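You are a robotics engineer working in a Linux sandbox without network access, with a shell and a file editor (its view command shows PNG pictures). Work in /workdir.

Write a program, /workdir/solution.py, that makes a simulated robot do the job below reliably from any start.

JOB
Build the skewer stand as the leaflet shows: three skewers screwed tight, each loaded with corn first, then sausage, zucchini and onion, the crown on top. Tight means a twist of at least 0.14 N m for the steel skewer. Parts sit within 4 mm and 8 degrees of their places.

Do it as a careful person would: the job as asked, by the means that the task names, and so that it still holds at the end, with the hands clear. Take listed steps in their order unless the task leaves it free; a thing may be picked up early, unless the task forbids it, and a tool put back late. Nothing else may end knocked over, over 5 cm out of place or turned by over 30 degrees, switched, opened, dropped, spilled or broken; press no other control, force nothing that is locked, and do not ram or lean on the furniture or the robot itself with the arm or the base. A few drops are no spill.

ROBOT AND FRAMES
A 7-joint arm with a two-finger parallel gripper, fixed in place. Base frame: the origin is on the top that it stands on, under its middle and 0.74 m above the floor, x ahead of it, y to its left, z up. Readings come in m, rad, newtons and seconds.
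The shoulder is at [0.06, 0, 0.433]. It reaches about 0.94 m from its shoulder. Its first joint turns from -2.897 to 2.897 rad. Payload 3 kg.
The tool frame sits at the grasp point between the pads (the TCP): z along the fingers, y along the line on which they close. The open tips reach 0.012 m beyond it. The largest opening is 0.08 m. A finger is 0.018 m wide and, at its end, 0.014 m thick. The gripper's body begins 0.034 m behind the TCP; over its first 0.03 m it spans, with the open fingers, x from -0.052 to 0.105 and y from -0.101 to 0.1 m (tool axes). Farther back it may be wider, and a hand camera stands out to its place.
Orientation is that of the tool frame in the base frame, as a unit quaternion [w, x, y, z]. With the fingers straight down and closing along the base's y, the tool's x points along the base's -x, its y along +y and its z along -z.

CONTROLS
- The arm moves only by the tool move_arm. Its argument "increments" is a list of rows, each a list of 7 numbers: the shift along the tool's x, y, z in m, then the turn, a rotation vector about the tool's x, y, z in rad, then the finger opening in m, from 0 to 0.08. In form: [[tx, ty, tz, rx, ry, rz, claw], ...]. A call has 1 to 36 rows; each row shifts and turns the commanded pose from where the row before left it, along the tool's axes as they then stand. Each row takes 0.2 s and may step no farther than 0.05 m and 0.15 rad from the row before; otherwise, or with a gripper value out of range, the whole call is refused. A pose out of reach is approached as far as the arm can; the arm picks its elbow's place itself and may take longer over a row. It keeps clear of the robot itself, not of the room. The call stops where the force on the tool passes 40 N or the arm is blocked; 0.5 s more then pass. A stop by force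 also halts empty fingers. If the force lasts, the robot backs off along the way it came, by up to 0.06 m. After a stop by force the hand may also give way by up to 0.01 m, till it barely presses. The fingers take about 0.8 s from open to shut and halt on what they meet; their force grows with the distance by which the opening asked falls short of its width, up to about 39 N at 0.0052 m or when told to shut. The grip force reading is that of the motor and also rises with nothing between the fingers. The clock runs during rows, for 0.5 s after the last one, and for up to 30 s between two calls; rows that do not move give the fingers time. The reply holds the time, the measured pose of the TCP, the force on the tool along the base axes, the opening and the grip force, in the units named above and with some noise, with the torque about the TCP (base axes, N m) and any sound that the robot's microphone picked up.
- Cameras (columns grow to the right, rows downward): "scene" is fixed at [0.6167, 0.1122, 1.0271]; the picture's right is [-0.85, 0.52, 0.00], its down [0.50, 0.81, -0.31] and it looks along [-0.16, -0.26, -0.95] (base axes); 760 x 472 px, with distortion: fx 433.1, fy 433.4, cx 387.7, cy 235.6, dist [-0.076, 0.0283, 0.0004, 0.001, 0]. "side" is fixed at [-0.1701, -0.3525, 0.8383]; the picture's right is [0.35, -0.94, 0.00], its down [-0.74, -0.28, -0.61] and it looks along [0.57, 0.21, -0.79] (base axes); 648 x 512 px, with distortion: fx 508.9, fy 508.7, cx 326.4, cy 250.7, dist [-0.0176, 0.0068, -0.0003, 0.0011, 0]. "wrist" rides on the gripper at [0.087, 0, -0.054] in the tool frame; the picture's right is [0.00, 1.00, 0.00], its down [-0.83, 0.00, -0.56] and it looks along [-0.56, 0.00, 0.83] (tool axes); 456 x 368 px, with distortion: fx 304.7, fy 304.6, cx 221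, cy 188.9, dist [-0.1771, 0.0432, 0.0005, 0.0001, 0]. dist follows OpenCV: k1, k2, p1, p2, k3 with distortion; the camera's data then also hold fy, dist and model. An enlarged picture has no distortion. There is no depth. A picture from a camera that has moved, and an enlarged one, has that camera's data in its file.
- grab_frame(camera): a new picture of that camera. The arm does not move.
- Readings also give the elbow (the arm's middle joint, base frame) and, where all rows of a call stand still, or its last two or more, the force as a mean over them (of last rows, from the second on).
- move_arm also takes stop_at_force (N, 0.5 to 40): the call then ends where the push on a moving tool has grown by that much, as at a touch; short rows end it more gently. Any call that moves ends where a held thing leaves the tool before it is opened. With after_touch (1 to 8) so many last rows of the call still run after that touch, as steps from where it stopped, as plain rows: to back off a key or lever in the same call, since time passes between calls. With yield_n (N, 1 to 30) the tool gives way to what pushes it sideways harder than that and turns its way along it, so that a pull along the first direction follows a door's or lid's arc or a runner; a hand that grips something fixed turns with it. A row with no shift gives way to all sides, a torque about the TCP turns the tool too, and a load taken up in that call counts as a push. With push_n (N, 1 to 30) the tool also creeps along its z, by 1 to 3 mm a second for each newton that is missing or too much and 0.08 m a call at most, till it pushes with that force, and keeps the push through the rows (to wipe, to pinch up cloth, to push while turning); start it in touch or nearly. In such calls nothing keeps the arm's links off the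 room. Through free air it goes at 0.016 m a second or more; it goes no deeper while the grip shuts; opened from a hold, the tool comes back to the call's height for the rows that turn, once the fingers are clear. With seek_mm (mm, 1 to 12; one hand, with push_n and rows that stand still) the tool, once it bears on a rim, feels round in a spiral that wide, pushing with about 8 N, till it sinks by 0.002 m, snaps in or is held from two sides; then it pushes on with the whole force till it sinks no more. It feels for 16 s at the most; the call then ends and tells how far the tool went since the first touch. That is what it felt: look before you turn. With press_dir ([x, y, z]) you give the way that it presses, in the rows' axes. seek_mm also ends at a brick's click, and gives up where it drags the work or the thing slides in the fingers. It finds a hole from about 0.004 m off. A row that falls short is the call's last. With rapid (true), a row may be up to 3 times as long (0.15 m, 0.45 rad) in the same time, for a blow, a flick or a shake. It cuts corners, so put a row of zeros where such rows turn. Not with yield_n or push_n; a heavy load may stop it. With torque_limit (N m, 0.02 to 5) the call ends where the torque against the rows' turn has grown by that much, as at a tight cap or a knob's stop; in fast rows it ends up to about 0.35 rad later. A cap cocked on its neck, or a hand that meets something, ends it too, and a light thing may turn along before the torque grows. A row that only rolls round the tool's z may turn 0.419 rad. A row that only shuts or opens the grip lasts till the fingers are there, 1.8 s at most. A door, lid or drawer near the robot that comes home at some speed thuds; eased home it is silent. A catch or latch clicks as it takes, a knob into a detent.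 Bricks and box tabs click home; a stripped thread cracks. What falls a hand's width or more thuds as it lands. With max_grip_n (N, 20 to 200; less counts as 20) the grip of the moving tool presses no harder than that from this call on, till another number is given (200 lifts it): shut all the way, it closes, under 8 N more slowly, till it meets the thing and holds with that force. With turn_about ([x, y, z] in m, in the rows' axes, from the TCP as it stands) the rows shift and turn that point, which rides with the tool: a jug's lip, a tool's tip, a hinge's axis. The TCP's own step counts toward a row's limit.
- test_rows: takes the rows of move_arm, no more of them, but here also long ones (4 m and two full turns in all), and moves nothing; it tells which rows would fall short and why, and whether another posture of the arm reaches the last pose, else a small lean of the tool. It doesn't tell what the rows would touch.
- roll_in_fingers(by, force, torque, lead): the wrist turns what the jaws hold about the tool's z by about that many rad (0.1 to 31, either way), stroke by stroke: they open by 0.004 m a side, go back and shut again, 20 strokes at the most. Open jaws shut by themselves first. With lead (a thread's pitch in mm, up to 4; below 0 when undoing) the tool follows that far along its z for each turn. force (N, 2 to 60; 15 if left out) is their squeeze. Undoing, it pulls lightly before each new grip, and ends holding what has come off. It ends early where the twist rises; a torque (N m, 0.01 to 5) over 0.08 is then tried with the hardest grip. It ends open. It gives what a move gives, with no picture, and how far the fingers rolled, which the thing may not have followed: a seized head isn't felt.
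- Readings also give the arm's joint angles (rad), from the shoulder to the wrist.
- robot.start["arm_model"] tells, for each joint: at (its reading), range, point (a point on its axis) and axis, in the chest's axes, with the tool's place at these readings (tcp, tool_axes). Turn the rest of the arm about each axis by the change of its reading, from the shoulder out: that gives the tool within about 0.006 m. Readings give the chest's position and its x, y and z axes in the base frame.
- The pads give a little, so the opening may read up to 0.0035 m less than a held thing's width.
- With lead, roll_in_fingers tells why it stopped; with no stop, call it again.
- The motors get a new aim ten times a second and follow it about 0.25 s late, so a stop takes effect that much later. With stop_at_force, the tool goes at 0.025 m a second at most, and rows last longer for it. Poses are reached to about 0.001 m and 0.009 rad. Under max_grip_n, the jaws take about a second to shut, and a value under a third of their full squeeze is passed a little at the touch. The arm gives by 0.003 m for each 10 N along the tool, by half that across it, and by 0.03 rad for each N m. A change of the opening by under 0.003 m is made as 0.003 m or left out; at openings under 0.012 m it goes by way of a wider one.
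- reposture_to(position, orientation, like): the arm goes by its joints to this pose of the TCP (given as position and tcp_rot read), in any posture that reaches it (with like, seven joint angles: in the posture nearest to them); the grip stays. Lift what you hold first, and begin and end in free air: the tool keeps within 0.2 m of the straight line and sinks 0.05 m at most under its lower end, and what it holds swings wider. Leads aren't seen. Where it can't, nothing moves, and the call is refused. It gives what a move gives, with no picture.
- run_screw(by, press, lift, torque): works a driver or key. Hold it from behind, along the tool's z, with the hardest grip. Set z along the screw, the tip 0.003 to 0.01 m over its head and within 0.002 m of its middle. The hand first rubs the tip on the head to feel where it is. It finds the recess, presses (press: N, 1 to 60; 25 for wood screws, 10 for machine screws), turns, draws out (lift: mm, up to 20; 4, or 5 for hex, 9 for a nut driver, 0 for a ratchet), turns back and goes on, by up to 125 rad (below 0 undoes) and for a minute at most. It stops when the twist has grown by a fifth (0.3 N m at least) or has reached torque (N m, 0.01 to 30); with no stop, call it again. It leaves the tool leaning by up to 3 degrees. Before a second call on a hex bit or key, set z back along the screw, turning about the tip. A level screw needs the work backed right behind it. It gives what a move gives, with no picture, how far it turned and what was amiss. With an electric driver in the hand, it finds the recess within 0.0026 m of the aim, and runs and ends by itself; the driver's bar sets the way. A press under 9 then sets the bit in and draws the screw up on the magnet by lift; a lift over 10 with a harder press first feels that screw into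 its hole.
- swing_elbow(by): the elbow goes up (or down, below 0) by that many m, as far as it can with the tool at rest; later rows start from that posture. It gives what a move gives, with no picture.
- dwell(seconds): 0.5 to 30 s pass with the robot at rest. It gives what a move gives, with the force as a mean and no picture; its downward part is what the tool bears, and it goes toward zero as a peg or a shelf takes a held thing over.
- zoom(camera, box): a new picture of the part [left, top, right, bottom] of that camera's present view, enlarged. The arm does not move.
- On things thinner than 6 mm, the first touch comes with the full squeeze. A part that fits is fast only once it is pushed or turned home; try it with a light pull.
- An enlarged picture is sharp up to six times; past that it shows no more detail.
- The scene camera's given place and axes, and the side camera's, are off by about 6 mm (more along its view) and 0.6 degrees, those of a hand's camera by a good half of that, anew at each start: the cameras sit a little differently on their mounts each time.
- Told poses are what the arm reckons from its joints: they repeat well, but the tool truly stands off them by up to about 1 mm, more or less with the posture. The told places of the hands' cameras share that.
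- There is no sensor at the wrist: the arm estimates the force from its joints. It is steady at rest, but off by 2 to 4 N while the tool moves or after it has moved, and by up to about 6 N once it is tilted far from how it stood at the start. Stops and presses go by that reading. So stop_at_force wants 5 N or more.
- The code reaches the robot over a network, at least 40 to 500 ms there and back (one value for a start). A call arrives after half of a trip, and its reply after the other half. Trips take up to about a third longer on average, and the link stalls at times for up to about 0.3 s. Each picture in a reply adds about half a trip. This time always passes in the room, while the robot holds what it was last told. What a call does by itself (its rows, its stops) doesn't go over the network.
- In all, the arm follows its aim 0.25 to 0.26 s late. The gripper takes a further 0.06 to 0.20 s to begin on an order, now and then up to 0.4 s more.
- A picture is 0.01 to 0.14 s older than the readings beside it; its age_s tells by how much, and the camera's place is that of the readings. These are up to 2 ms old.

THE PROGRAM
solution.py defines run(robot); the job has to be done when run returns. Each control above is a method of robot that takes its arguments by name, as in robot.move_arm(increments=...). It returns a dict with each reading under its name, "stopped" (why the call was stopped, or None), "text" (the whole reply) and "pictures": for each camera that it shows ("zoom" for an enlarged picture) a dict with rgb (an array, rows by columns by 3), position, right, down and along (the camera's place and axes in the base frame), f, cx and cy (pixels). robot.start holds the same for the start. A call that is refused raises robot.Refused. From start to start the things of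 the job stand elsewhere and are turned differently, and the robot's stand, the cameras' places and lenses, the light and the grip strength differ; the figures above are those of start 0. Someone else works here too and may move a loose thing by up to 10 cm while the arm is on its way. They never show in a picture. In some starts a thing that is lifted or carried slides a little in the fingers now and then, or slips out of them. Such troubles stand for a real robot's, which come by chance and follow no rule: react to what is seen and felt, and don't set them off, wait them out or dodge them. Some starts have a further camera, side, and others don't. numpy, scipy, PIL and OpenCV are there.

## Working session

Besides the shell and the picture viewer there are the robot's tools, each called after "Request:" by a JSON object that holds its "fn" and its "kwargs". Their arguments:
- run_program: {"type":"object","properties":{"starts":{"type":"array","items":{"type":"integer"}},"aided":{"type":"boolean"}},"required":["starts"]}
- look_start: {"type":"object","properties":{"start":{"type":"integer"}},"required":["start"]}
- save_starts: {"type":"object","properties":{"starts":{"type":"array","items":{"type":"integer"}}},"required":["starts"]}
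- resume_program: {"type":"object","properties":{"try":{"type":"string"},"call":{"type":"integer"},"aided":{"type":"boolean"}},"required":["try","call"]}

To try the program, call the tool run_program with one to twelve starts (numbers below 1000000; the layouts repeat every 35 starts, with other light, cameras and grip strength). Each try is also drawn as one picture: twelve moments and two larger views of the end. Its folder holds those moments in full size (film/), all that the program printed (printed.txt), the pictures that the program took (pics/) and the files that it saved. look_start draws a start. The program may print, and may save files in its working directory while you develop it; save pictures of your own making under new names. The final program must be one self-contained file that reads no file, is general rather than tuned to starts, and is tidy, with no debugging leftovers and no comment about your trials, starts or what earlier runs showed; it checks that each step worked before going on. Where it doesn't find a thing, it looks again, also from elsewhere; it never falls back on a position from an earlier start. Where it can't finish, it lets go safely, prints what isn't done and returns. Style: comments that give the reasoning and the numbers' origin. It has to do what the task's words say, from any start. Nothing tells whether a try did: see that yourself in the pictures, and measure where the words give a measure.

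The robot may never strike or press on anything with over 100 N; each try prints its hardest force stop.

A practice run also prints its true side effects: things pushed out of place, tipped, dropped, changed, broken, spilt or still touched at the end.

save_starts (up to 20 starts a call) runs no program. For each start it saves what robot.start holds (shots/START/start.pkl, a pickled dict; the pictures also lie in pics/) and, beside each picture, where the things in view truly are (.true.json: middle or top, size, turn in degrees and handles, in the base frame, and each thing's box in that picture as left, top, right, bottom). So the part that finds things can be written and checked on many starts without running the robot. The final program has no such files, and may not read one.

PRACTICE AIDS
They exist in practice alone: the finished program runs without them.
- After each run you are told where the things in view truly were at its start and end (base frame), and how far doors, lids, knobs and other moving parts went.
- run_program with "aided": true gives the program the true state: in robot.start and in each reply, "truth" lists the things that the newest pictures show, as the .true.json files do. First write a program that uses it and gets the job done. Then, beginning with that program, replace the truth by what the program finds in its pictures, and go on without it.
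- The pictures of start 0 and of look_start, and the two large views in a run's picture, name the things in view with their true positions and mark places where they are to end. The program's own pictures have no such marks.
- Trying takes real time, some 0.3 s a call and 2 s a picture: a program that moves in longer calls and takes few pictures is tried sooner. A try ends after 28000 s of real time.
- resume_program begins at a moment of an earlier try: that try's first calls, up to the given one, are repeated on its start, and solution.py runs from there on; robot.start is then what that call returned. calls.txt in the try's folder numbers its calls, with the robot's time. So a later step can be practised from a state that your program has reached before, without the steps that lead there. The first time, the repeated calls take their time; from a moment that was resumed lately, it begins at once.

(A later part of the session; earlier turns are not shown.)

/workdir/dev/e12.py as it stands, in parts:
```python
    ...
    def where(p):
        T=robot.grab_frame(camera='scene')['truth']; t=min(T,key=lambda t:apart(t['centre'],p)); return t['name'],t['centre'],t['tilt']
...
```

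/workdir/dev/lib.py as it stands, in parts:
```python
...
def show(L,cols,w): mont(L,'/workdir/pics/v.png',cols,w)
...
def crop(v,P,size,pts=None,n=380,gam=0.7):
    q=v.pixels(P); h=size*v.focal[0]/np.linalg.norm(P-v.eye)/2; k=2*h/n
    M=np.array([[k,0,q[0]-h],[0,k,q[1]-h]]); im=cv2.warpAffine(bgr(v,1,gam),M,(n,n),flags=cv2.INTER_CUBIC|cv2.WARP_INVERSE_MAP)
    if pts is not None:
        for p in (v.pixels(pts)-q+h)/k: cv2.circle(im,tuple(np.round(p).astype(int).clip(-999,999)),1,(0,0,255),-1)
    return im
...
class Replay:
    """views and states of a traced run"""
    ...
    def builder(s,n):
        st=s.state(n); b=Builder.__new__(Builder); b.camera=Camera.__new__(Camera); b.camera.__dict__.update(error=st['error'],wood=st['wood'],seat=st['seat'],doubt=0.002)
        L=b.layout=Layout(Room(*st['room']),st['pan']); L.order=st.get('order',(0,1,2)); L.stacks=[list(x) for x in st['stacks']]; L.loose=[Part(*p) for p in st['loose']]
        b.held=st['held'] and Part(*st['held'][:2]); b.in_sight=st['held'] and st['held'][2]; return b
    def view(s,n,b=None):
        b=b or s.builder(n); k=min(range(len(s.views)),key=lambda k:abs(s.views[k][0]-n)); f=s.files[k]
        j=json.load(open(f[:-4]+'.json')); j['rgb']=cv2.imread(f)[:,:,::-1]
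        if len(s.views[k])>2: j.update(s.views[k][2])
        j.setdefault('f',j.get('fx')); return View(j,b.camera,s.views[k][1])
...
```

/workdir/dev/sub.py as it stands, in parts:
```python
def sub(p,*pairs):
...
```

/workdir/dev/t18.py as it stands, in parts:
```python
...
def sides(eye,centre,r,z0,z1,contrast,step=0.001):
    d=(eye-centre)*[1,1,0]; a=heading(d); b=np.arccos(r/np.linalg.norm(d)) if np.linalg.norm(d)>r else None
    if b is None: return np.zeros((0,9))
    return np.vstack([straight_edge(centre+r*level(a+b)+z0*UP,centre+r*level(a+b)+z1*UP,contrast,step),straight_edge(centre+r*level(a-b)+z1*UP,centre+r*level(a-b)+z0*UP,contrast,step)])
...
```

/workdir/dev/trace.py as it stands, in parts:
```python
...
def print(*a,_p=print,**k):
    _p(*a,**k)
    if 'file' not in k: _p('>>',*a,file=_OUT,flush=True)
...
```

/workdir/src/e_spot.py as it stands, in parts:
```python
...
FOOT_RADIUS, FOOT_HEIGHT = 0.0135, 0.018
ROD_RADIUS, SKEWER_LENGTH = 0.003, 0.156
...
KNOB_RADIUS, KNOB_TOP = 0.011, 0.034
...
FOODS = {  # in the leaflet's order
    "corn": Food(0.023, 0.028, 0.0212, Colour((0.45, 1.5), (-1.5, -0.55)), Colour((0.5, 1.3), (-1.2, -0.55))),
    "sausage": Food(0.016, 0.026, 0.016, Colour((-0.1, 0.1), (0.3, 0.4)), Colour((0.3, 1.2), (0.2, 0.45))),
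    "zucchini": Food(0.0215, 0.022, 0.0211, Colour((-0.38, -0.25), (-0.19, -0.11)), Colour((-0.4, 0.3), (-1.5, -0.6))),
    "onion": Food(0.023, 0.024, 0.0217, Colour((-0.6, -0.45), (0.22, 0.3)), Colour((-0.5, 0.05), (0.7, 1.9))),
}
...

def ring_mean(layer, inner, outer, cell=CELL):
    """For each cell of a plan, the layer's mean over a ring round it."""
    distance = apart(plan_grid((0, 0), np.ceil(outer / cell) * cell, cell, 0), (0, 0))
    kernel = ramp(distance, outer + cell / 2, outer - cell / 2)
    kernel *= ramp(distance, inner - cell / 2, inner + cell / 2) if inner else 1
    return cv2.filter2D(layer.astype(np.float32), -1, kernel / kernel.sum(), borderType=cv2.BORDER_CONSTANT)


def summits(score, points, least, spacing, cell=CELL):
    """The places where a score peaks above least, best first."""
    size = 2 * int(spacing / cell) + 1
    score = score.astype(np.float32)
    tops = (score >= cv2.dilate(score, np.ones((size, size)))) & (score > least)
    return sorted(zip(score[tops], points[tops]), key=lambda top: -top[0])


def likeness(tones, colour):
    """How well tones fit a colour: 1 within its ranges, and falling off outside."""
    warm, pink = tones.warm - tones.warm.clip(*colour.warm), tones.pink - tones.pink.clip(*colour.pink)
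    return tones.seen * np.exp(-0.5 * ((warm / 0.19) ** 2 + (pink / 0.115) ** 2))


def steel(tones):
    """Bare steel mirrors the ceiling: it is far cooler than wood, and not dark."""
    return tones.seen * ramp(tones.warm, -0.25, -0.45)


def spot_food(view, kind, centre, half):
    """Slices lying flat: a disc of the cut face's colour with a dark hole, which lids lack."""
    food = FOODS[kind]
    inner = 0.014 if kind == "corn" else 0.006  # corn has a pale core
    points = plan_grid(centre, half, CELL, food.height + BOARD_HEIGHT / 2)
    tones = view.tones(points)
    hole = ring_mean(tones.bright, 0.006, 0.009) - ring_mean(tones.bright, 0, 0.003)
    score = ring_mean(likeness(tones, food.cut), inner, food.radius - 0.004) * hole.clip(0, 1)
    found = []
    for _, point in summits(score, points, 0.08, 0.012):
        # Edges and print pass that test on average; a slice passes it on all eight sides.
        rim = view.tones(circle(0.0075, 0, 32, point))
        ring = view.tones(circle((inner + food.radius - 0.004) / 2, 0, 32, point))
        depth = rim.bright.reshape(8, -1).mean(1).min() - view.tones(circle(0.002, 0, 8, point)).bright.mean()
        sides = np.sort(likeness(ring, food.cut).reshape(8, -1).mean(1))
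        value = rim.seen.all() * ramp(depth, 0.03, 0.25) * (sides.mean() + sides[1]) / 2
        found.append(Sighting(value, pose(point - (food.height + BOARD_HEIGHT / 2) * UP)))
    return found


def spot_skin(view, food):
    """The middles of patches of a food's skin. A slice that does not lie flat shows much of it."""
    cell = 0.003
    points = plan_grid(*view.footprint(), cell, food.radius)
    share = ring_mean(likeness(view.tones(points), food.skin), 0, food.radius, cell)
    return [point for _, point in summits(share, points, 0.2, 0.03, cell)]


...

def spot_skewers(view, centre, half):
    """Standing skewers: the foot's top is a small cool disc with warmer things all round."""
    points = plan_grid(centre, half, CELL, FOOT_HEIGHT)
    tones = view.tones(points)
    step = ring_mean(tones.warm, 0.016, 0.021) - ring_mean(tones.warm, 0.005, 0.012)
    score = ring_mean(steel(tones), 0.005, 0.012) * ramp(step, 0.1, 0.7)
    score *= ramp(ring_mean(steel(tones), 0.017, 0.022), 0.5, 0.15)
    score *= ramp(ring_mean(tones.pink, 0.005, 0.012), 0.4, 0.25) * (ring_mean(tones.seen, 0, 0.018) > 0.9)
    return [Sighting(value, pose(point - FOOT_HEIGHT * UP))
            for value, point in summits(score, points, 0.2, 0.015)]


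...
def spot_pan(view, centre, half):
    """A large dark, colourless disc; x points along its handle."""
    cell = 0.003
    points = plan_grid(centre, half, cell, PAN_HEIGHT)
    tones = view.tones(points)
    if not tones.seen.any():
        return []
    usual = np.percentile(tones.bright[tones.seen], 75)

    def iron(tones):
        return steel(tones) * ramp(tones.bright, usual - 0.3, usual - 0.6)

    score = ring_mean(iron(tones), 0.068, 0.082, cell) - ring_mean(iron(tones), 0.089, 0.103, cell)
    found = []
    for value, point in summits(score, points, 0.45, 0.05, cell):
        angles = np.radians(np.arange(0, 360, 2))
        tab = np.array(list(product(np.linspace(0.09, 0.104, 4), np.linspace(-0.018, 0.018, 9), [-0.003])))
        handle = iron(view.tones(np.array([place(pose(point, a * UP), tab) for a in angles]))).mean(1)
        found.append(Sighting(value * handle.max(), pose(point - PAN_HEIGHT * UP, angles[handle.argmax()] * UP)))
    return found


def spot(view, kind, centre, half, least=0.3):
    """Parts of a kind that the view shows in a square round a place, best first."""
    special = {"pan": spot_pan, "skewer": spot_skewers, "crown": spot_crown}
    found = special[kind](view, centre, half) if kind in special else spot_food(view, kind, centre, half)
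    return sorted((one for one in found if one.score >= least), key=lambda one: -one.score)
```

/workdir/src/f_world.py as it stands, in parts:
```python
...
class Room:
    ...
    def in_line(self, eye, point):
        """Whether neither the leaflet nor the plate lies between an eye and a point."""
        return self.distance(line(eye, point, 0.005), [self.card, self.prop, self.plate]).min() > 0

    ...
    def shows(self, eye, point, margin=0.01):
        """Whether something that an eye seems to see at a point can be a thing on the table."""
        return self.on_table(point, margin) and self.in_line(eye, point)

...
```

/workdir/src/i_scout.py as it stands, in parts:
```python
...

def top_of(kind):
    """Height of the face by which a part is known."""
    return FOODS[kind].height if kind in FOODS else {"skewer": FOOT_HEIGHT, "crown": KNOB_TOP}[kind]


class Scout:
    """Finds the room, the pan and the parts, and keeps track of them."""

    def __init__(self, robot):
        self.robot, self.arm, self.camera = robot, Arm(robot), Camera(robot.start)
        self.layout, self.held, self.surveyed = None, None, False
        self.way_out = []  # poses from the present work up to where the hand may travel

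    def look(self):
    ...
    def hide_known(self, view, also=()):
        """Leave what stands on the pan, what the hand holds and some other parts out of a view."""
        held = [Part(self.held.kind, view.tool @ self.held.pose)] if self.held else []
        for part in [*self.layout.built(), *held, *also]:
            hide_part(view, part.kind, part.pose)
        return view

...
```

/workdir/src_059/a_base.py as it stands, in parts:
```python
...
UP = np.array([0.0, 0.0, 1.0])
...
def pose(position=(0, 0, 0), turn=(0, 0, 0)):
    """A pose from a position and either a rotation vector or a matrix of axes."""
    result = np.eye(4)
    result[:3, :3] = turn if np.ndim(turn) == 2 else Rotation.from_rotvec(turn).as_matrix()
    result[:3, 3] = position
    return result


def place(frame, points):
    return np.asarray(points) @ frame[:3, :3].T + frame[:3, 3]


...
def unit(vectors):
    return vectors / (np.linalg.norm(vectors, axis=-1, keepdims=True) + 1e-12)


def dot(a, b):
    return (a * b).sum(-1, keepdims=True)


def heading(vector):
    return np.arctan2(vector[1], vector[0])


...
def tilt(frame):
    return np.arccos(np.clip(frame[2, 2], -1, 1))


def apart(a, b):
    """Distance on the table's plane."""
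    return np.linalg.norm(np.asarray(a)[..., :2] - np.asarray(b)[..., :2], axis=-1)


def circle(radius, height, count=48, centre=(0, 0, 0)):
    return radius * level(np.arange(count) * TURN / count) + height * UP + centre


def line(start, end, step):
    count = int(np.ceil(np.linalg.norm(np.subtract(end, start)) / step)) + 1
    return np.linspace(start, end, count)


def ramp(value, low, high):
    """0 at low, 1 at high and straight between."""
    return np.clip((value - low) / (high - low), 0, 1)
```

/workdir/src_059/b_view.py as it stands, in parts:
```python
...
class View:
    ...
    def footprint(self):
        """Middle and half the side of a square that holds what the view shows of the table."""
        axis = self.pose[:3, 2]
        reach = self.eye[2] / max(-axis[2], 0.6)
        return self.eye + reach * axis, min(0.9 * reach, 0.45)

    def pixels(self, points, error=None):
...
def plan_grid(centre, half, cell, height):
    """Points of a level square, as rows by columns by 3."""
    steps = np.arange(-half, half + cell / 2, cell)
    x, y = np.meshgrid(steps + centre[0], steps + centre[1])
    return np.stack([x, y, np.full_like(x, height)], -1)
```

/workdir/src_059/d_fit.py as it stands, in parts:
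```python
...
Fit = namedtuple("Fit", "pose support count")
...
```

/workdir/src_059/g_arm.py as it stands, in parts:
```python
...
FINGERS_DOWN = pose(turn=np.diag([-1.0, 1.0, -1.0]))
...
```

```bash
cd /workdir; cat > /tmp/p.py <<'EOF'
import sys; sys.path.insert(0,'dev')
from sub import sub
sub('src/e_spot.py',
("def spot_skin(view, food):","def spot_skewers("),
'''def spot_askew(view, kind):
    """Middles of what may be a part that has fallen over: a patch of a slice's skin, or a foot of steel."""
    cell, radius = 0.003, FOODS[kind].radius if kind in FOODS else FOOT_RADIUS
    points = plan_grid(*view.footprint(), cell, radius)
    tones = view.tones(points)
    layer = likeness(tones, FOODS[kind].skin) if kind in FOODS else steel(tones) * (1 - iron(tones, tones))
    score = ring_mean(layer, 0, radius, cell) - 2 * ring_mean(layer, radius + 0.006, radius + 0.012, cell)
    return [point for _, point in summits(score, points, 0.2, 0.03, cell)]


def slice_match(food, view, middles, axes):
    """For trial poses of a slice: how much of it the view would show, and how much of that has its colours."""
    outward = np.tile(circle(1, 0, 18), (4, 1))
    steps = np.repeat([[-3], [-1], [1], [3]], 18, 0)
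    # Four rings on the skin and two on each face; all these points stand for about the same area.
    body = np.vstack([food.radius * outward + steps / 8 * food.height * UP,
                      food.radius * (0.55 + 0.1 * abs(steps)) * outward + np.sign(steps) * food.height / 2 * UP])
    points, normals = body @ axes + middles, np.vstack([outward, np.sign(steps) * UP]) @ axes
    tones = view.tones(points)
    area = tones.seen * dot(unit(view.eye - points), normals)[..., 0].clip(0)
    match = np.where(np.arange(len(body)) < len(outward), likeness(tones, food.skin), likeness(tones, food.cut))
    return area.sum(1), (area * match).sum(1)


def skewer_match(view, middles, axes):
    """The same for a toppled skewer, which is cooler or brighter than what lies to both its sides."""
    heights = np.r_[np.repeat([0.004, 0.014], 3), np.linspace(0.026, 0.15, 16)]
    beside = np.where(heights < FOOT_HEIGHT, FOOT_RADIUS + 0.004, ROD_RADIUS + 0.003)[:, None]
    within = np.r_[[-0.008, 0, 0.008] * 2, np.zeros(16)][:, None]
    points = middles + (heights[:, None] - FOOT_HEIGHT / 2) * axes[:, 2:]
    across = unit(np.cross(axes[:, 2:], view.eye - middles))
    left, inside, right = (view.tones(points + offset * across) for offset in (-beside, within, beside))
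    step = np.maximum(np.minimum(left.warm, right.warm) - inside.warm,
                      0.5 * (inside.bright - np.maximum(left.bright, right.bright)))
    seen = left.seen & inside.seen & right.seen
    return seen.sum(1), (seen * ramp(step, 0, 0.3)).sum(1)


def fit_askew(kind, middle, views):
    """The pose of a slice or a skewer that may lie any way, from random trials ever closer round the best."""
    match = partial(slice_match, FOODS[kind]) if kind in FOODS else skewer_match
    best, random = np.r_[middle, 0, 0], np.random.default_rng(0)
    for shift, turn in ((0.004, 1.1), (0.006, 0.5), (0.005, 0.2), (0.003, 0.1), (0.0015, 0.05), (0.0007, 0.02)):
        trials = best + random.normal(size=(4000, 5)) * (shift, shift, shift, turn, turn)
        trials[0] = best
        axes = Rotation.from_rotvec(np.pad(trials[:, 3:], ((0, 0), (0, 1)))).as_matrix().transpose(0, 2, 1)
        shown, right = np.sum([match(view, trials[:, None, :3], axes) for view in views], 0)
        winner = np.argmax(right - (0.5 if kind in FOODS else 0.2) * shown)
        best = trials[winner]
    frame = pose(best[:3], axes[winner].T)
    if kind in FOODS and tilt(frame) > np.pi / 2:  # its faces are alike
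        frame = frame @ FINGERS_DOWN
    return Fit(frame @ pose(-top_of(kind) / 2 * UP), right[winner] / max(shown[winner], 1), shown[winner])


''',
'''def spot_food(''','''def iron(tones, scene):
    """The pan is as cool as steel, but far darker than most of a scene."""
    usual = np.percentile(scene.bright[scene.seen], 75) if scene.seen.any() else 0
    return steel(tones) * ramp(tones.bright, usual - 0.3, usual - 0.6)


def spot_food(''',
('''    if not tones.seen.any():
        return []''',"    found = []\n    for value, point in summits(score, points, 0.45"),
'''    score = ring_mean(iron(tones, tones), 0.068, 0.082, cell) - ring_mean(iron(tones, tones), 0.089, 0.103, cell)
''',
"handle = iron(view.tones(np.array([place(pose(point, a * UP), tab) for a in angles]))).mean(1)",
"handle = iron(view.tones(np.array([place(pose(point, a * UP), tab) for a in angles])), tones).mean(1)",
"def ring_mean(",'''def top_of(kind):
    """Height of the face by which a part is known."""
    return FOODS[kind].height if kind in FOODS else {"skewer": FOOT_HEIGHT, "crown": KNOB_TOP}[kind]


def ring_mean(''')
sub('src/i_scout.py',("def top_of(kind):","class Scout:"),"")
EOF
python3 /tmp/p.py; cd dev; cat > t105.py <<'EOF'
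from lib import *
import time
rng=np.random.default_rng(1); L=[]
for run,P,n0 in (('064_start100',(0.144,-0.398,0.014),231),('064_start104',(0.41,-0.002,0.014),74),('064_start104',(0.34,-0.07,0.014),249),('064_start111',(0.089,-0.43,0.014),133)):
    R=Replay(run); b=R.builder(n0+40); P=np.array(P); C=[]
    known=[p for p in b.layout.loose if p.belief>0.6 and apart(p.spot,P)>0.04]
    for n,*_ in R.views:
        if n0<n<n0+36:
            v=b.hide_known(R.view(n,b),known); q=v.pixels(P)
            if 40<q[0]<416 and 40<q[1]<320 and (P-v.eye)@v.pose[:3,2]>0 and np.linalg.norm(v.eye-P)<0.55 and b.layout.room.in_line(v.eye,P): C.append((n,v))
    for n,v in C:
        S=[m for m in spot_askew(v,'skewer') if b.layout.room.shows(v.eye,m)]
        print(' ',n,'d %.2f'%np.linalg.norm(v.eye-P),[((m-P)[:2]*1e3).round().tolist() for m in S],[round(o.score,2) for o in spot(v,'skewer',P,0.04,0.0)])
    for k in range(5):
        V=[C[i][1] for i in rng.choice(len(C),min(4,len(C)),replace=False)]; t0=time.time()
        S=min(sum((spot_askew(v,'skewer') for v in V),[]),key=lambda m:apart(m,P)+rng.normal()*0.01)
        F=fit_askew('skewer',S,V)
        print(run,S.round(3),'->',place(F.pose,0.009*UP).round(4),'mid',place(F.pose,0.078*UP).round(4),'tilt %.0f head %.0f sup %.2f n %d'%(np.degrees(tilt(F.pose)),np.degrees(heading(F.pose[:3,2])),F.support,F.count),'%.1fs'%(time.time()-t0))
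        L.append(crop(V[0],place(F.pose,0.07*UP),0.22,place(F.pose,line((0,0,0),(0,0,0.156),0.012)),n=260))
show(L,5,260)
EOF
OMP_NUM_THREADS=1 python3 t105.py
```

```text
  233 d 0.32 [[304.0, -22.0], [-8.0, -1.0], [73.0, -109.0]] [np.float32(0.25)]
  235 d 0.34 [[197.0, -103.0], [-4.0, -7.0], [-226.0, 125.0]] [np.float32(0.47)]
  251 d 0.30 [[-8.0, 4.0], [-14.0, -101.0]] []
  253 d 0.34 [[-3.0, -2.0], [-228.0, 130.0], [-189.0, 301.0]] [np.float32(0.51)]
  255 d 0.38 [[-16.0, 1.0], [116.0, -107.0], [-178.0, 307.0]] [np.float32(0.46)]
  257 d 0.38 [[-7.0, 0.0]] [np.float32(0.24)]
  259 d 0.40 [[310.0, -70.0], [310.0, 32.0], [-11.0, 2.0], [310.0, -22.0], [307.0, 95.0]] []
064_start100 [ 0.133 -0.396  0.014] -> [ 0.1356 -0.3927  0.0146] mid [ 0.1387 -0.4571  0.0392] tilt 69 head -87 sup 0.82 n 74 0.8s
064_start100 [ 0.141 -0.4    0.014] -> [ 0.1366 -0.397   0.0202] mid [ 0.1391 -0.4622  0.0426] tilt 71 head -88 sup 0.88 n 72 0.8s
064_start100 [ 0.133 -0.396  0.014] -> [ 0.1368 -0.395   0.0193] mid [ 0.1391 -0.46    0.0422] tilt 71 head -88 sup 0.86 n 84 0.9s
064_start100 [ 0.128 -0.397  0.014] -> [ 0.1367 -0.3953  0.0194] mid [ 0.1391 -0.4603  0.0424] tilt 70 head -88 sup 0.88 n 72 0.8s
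064_start100 [ 0.137 -0.398  0.014] -> [ 0.1371 -0.3955  0.0217] mid [ 0.1392 -0.461   0.0434] tilt 72 head -88 sup 0.87 n 80 0.8s
  76 d 0.32 [[-15.0, -3.0], [-18.0, 246.0], [162.0, 288.0], [246.0, 135.0], [72.0, 159.0], [-30.0, 135.0], [126.0, 105.0]] [np.float32(0.45)]
  78 d 0.36 [[-13.0, -14.0], [131.0, 331.0], [-28.0, -185.0], [-16.0, 253.0], [125.0, -32.0]] [np.float32(0.22)]
  93 d 0.29 [[-18.0, -3.0], [63.0, 180.0], [-48.0, 138.0]] [np.float32(0.29)]
  95 d 0.32 [[-18.0, -11.0], [9.0, 220.0], [-27.0, -182.0], [24.0, -131.0], [78.0, -80.0], [-45.0, 121.0]] [np.float32(0.27)]
  97 d 0.32 [[-18.0, 1.0], [-42.0, 139.0], [-111.0, 160.0], [-108.0, 160.0], [-105.0, 160.0], [-105.0, 163.0]] [np.float32(0.41)]
064_start104 [ 0.392 -0.005  0.014] -> [ 0.3959 -0.0088  0.0229] mid [0.3839 0.0583 0.0337] tilt 81 head 100 sup 0.99 n 88 0.7s
064_start104 [ 0.392 -0.001  0.014] -> [ 0.3952 -0.0087  0.0214] mid [0.3844 0.0578 0.0364] tilt 77 head 99 sup 0.99 n 88 0.7s
064_start104 [ 0.392 -0.005  0.014] -> [ 0.395  -0.0095  0.0203] mid [0.3837 0.0574 0.0332] tilt 79 head 100 sup 0.99 n 88 0.7s
064_start104 [ 0.395 -0.005  0.014] -> [ 0.395  -0.0091  0.0222] mid [0.3841 0.0581 0.033 ] tilt 81 head 99 sup 1.00 n 88 0.8s
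064_start104 [ 0.397 -0.016  0.014] -> [ 0.3952 -0.0091  0.0224] mid [0.384  0.0577 0.0354] tilt 79 head 99 sup 0.99 n 88 0.8s
  251 d 0.32 [[233.0, 135.0], [20.0, -21.0], [23.0, 198.0], [164.0, 297.0]] []
  253 d 0.39 [[18.0, -26.0], [201.0, 397.0], [195.0, 37.0], [45.0, -116.0], [54.0, 322.0], [84.0, -71.0], [54.0, 94.0], [24.0, 184.0]] [np.float32(0.38)]
  255 d 0.33 [[21.0, -19.0], [195.0, 32.0], [57.0, 98.0]] [np.float32(0.31)]
  269 d 0.31 [[153.0, 214.0], [15.0, -23.0]] [np.float32(0.23)]
  271 d 0.37 [[16.0, -27.0], [76.0, 288.0], [151.0, -12.0], [100.0, -60.0], [46.0, -105.0]] []
  273 d 0.42 [[25.0, -14.0]] [np.float32(0.5)]
  278 d 0.54 [[79.0, 362.0], [-104.0, 185.0], [49.0, 323.0], [79.0, -52.0], [34.0, 155.0], [52.0, 110.0]] []
064_start104 [ 0.356 -0.097  0.014] -> [ 0.3568 -0.0872  0.0197] mid [ 0.3974 -0.1345  0.0492] tilt 65 head -49 sup 0.91 n 44 0.7s
064_start104 [ 0.361 -0.089  0.014] -> [ 0.358  -0.0887  0.0196] mid [ 0.3972 -0.1355  0.0517] tilt 62 head -50 sup 0.88 n 75 0.8s
064_start104 [ 0.356 -0.097  0.014] -> [ 0.357  -0.0883  0.019 ] mid [ 0.3968 -0.1346  0.051 ] tilt 62 head -49 sup 0.88 n 61 0.8s
064_start104 [ 0.361 -0.089  0.014] -> [ 0.358  -0.0887  0.0196] mid [ 0.3972 -0.1355  0.0517] tilt 62 head -50 sup 0.88 n 75 0.7s
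064_start104 [ 0.356 -0.097  0.014] -> [ 0.357  -0.0883  0.019 ] mid [ 0.3968 -0.1346  0.051 ] tilt 62 head -49 sup 0.88 n 61 0.8s
  135 d 0.31 [[-2.0, -0.0], [262.0, 186.0]] [np.float32(0.37)]
  137 d 0.35 [[39.0, -73.0], [-0.0, -4.0], [-12.0, -70.0], [-54.0, -64.0]] [np.float32(0.37)]
  140 d 0.36 [[4.0, 0.0], [-56.0, -237.0]] [np.float32(0.34)]
  143 d 0.39 [[6.0, -5.0], [-279.0, 139.0], [27.0, -68.0], [-72.0, -185.0], [-69.0, -182.0], [-66.0, -182.0]] [np.float32(0.28)]
  145 d 0.40 [[18.0, -71.0], [150.0, -68.0], [264.0, 217.0], [-51.0, -74.0], [21.0, -5.0], [-99.0, 322.0]] []
  156 d 0.31 [[-6.0, -1.0]] [np.float32(0.37)]
  158 d 0.35 [[-3.0, -3.0], [327.0, 15.0], [267.0, 45.0], [258.0, 219.0]] [np.float32(0.5)]
  160 d 0.36 [[0.0, 4.0]] [np.float32(0.44)]
  163 d 0.29 [[-10.0, 1.0], [314.0, 31.0], [326.0, 112.0], [269.0, 28.0], [-58.0, 349.0]] [np.float32(0.52)]
064_start111 [ 0.086 -0.433  0.014] -> [ 0.0856 -0.4291  0.0219] mid [ 0.1516 -0.4469  0.0124] tilt 98 head -15 sup 0.99 n 86 0.8s
064_start111 [ 0.093 -0.43   0.014] -> [ 0.085  -0.4297  0.0202] mid [ 0.1513 -0.447   0.0119] tilt 97 head -15 sup 1.00 n 76 0.8s
064_start111 [ 0.095 -0.435  0.014] -> [ 0.0856 -0.4279  0.0229] mid [ 0.151  -0.4472  0.0125] tilt 99 head -16 sup 1.00 n 59 0.8s
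064_start111 [ 0.089 -0.426  0.014] -> [ 0.0864 -0.4298  0.0204] mid [ 0.1524 -0.4481  0.0114] tilt 97 head -16 sup 0.99 n 78 0.8s
064_start111 [ 0.089 -0.434  0.014] -> [ 0.0862 -0.4296  0.0217] mid [ 0.1516 -0.4477  0.0093] tilt 100 head -15 sup 0.99 n 75 0.8s
```

View /workdir/pics/v.png

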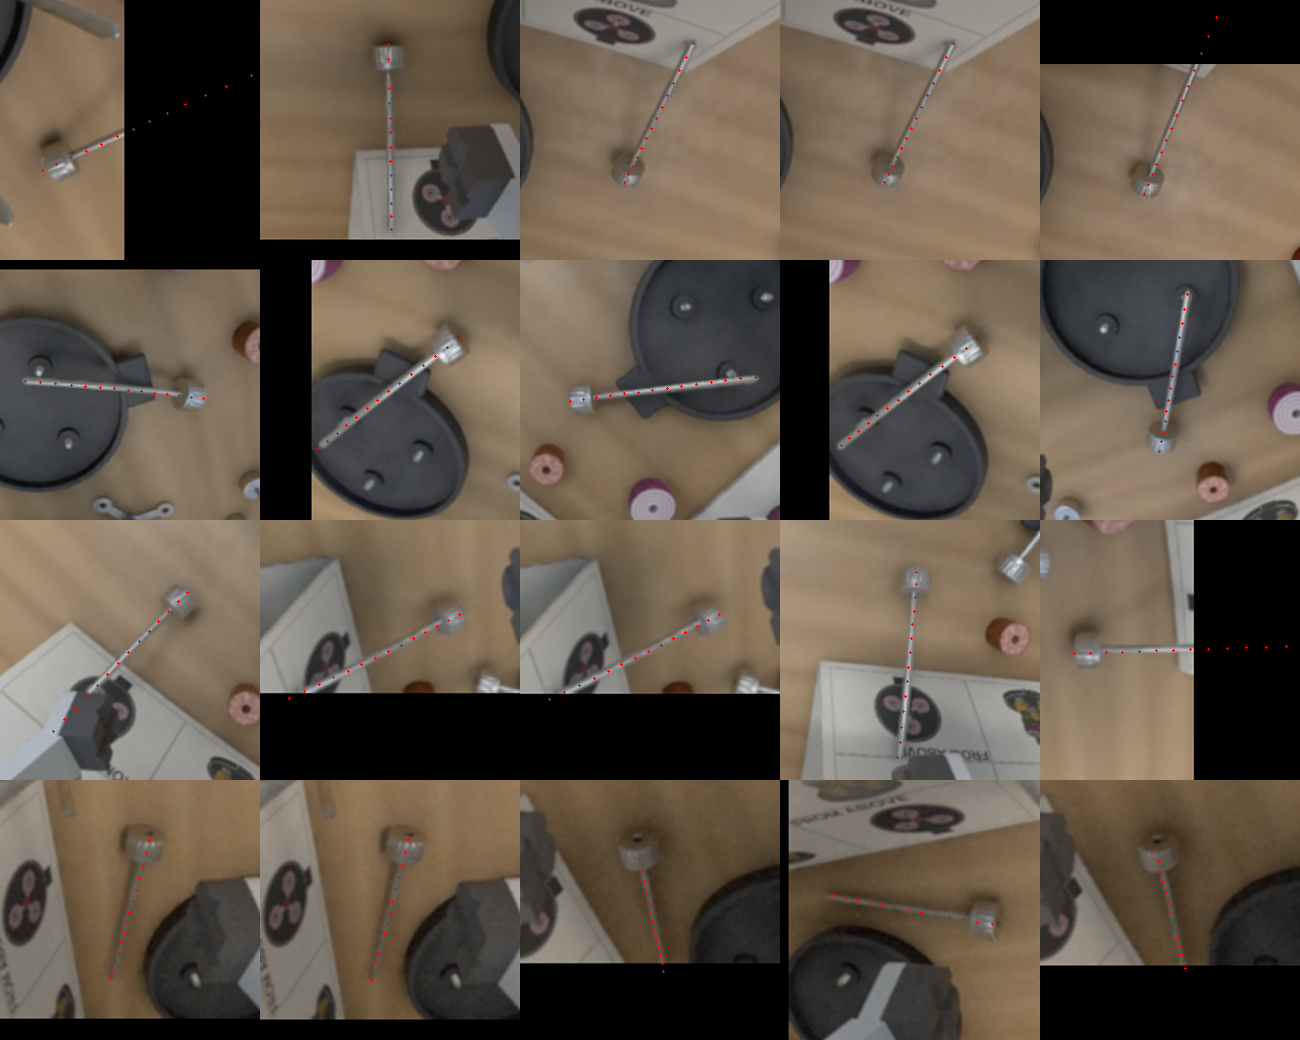

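```bash
cd /workdir && wc -l src/*.py && cat src/a_base.py src/b_view.py
```

```text
    90 src/a_base.py
   105 src/b_view.py
    86 src/c_room.py
   133 src/d_fit.py
   190 src/e_spot.py
    55 src/e_tshapes.py
   232 src/f_world.py
   143 src/g_arm.py
   384 src/h_plan.py
   267 src/i_scout.py
   208 src/j_hand.py
   181 src/k_job.py
  2074 total
"""Build the upright skewer stand of the leaflet.

The hand camera surveys the table, is calibrated on the pan, and then looks at each part
again just before it is taken and just before it is put on. Lengths are in m, angles in
rad; a pose is a 4 x 4 matrix. Sizes of parts, room and hand were measured in calibrated
pictures, except where a comment names the robot's description.
"""
from collections import namedtuple
from contextlib import suppress
from copy import copy
from functools import cache, partial
from itertools import chain, permutations, product, repeat

import cv2
import numpy as np
from scipy.spatial import cKDTree
from scipy.spatial.transform import Rotation

UP = np.array([0.0, 0.0, 1.0])
TURN = 2 * np.pi


# ---------------------------------------------------------------------------- geometry

def pose(position=(0, 0, 0), turn=(0, 0, 0)):
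    """A pose from a position and either a rotation vector or a matrix of axes."""
    result = np.eye(4)
    result[:3, :3] = turn if np.ndim(turn) == 2 else Rotation.from_rotvec(turn).as_matrix()
    result[:3, 3] = position
    return result


def place(frame, points):
    return np.asarray(points) @ frame[:3, :3].T + frame[:3, 3]


def inverse(frame):
    return pose(-frame[:3, 3] @ frame[:3, :3], frame[:3, :3].T)


def shifted(frame, by):
    return pose(by) @ frame


def rotation_vector(matrix):
    return Rotation.from_matrix(matrix[:3, :3]).as_rotvec()


def unit(vectors):
    return vectors / (np.linalg.norm(vectors, axis=-1, keepdims=True) + 1e-12)


def dot(a, b):
    return (a * b).sum(-1, keepdims=True)


def heading(vector):
    return np.arctan2(vector[1], vector[0])


def level(angle):
    """The level unit vector with this heading."""
    return np.stack([np.cos(angle), np.sin(angle), np.zeros_like(angle)], -1)


def wrap(angle, period=TURN):
    return (angle + period / 2) % period - period / 2


def tilt(frame):
    return np.arccos(np.clip(frame[2, 2], -1, 1))


def apart(a, b):
    """Distance on the table's plane."""
    return np.linalg.norm(np.asarray(a)[..., :2] - np.asarray(b)[..., :2], axis=-1)


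def circle(radius, height, count=48, centre=(0, 0, 0)):
    return radius * level(np.arange(count) * TURN / count) + height * UP + centre


def line(start, end, step):
    count = int(np.ceil(np.linalg.norm(np.subtract(end, start)) / step)) + 1
    return np.linspace(start, end, count)


def ramp(value, low, high):
    """0 at low, 1 at high and straight between."""
    return np.clip((value - low) / (high - low), 0, 1)


# ---------------------------------------------------------------------------- pictures

class Camera:
    """What all pictures of the hand camera share: its true seat and its colour cast."""

    def __init__(self, start):
        model = start["arm_model"]
        tool = pose(start["position"], np.transpose(model["tool_axes"]))
        self.seat = inverse(tool) @ self.told_pose(start["pictures"]["wrist"])
        self.error = np.eye(4)
        self.doubt = 0.005  # how far the told place may be off until it is calibrated
        self.wood = np.zeros(2)

    @staticmethod
    def told_pose(picture):
        axes = np.stack([picture[name] for name in ("right", "down", "along")], 1)
        return pose(picture["position"], Rotation.from_matrix(axes).as_matrix())


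class View:
    """One picture of the hand camera, read by points in the base frame."""

    def __init__(self, picture, camera, opening):
        self.camera, self.opening = camera, opening
        self.told = camera.told_pose(picture)
        self.tool = self.told @ inverse(camera.seat)
        self.focal = np.array([picture["f"], picture.get("fy", picture["f"])])
        self.middle = np.array([picture["cx"], picture["cy"]])
        self.distortion = picture.get("dist", (0, 0, 0, 0, 0))
        self.rgb = cv2.GaussianBlur(picture["rgb"].astype(np.float32), (0, 0), 0.7)
        self.open = np.ones(self.rgb.shape[:2], np.uint8)
        self.open[:2], self.open[-2:], self.open[:, :2], self.open[:, -2:] = 0, 0, 0, 0
        for side in (-1, 1):
            self.hide(place(self.tool, self.finger(side)))

    def finger(self, side):
        """Corners round a finger, in tool axes, grown by the doubt in the camera's seat."""
        grow, inner = self.camera.doubt, self.opening / 2
        return [(x * (0.011 + grow), side * (inner + y), z)
                for x in (-1, 1)
                for y, z in ((-grow, 0.013 + grow), (0.016 + grow, 0.013 + grow),
                             (-grow, -0.03), (0.03 + grow, -0.03))]

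    def hide(self, corners):
        """Leave out the part of the picture that a near body with these corners covers."""
        hull = cv2.convexHull(np.round(self.pixels(corners)).astype(np.int32))
        cv2.fillConvexPoly(self.open, hull, 0)

    @property
    def pose(self):
        return self.told @ self.camera.error

    @property
    def eye(self):
        return self.pose[:3, 3]

    def footprint(self):
        """Middle and half the side of a square that holds what the view shows of the table."""
        axis = self.pose[:3, 2]
        reach = self.eye[2] / max(-axis[2], 0.6)
        return self.eye + reach * axis, min(0.9 * reach, 0.45)

    def pixels(self, points, error=None):
        frame = self.pose if error is None else self.told @ error
        local = (np.asarray(points) - frame[:3, 3]) @ frame[:3, :3]
        flat = local[..., :2] / np.maximum(local[..., 2:], 1e-4)
        # The lens model holds only inside the picture: keep what lies far out, far out.
        x, y = flat[..., 0].clip(-3, 3), flat[..., 1].clip(-3, 3)
        k1, k2, p1, p2, k3 = self.distortion
        r2 = np.minimum(x * x + y * y, 1.6)
        gain = 1 + r2 * (k1 + r2 * (k2 + r2 * k3))
        bent = np.stack([x * gain + 2 * p1 * x * y + p2 * (r2 + 2 * x * x),
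                         y * gain + 2 * p2 * x * y + p1 * (r2 + 2 * y * y)], -1)
        return bent * self.focal + self.middle

    def read(self, pixels):
        """Colours at a grid of pixels, and whether each is in open view."""
        grid = np.atleast_2d(pixels.T).T.astype(np.float32).reshape(len(pixels), -1, 2)
        rgb = cv2.remap(self.rgb, grid, None, cv2.INTER_LINEAR, borderMode=cv2.BORDER_REPLICATE)
        seen = cv2.remap(self.open, grid, None, cv2.INTER_NEAREST) > 0
        return rgb.reshape(*pixels.shape[:-1], 3), seen.reshape(pixels.shape[:-1])

    def tones(self, points):
        """Brightness, warmth and pinkness at these points, and whether each is seen.

        All three are logarithms, so shadow changes only the first. Warmth (red over blue)
        and pinkness (red and blue over green) count from the table's wood, which takes out
        the colour cast of the light and the camera.
        """
        rgb, seen = self.read(self.pixels(points))
        red, green, blue = np.moveaxis(np.log(rgb + 4), -1, 0)
        return Tones((red + green + blue) / 3, red - blue - self.camera.wood[0],
                     red + blue - 2 * green - self.camera.wood[1], seen)


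Tones = namedtuple("Tones", "bright warm pink seen")


def plan_grid(centre, half, cell, height):
    """Points of a level square, as rows by columns by 3."""
    steps = np.arange(-half, half + cell / 2, cell)
    x, y = np.meshgrid(steps + centre[0], steps + centre[1])
    return np.stack([x, y, np.full_like(x, height)], -1)
```

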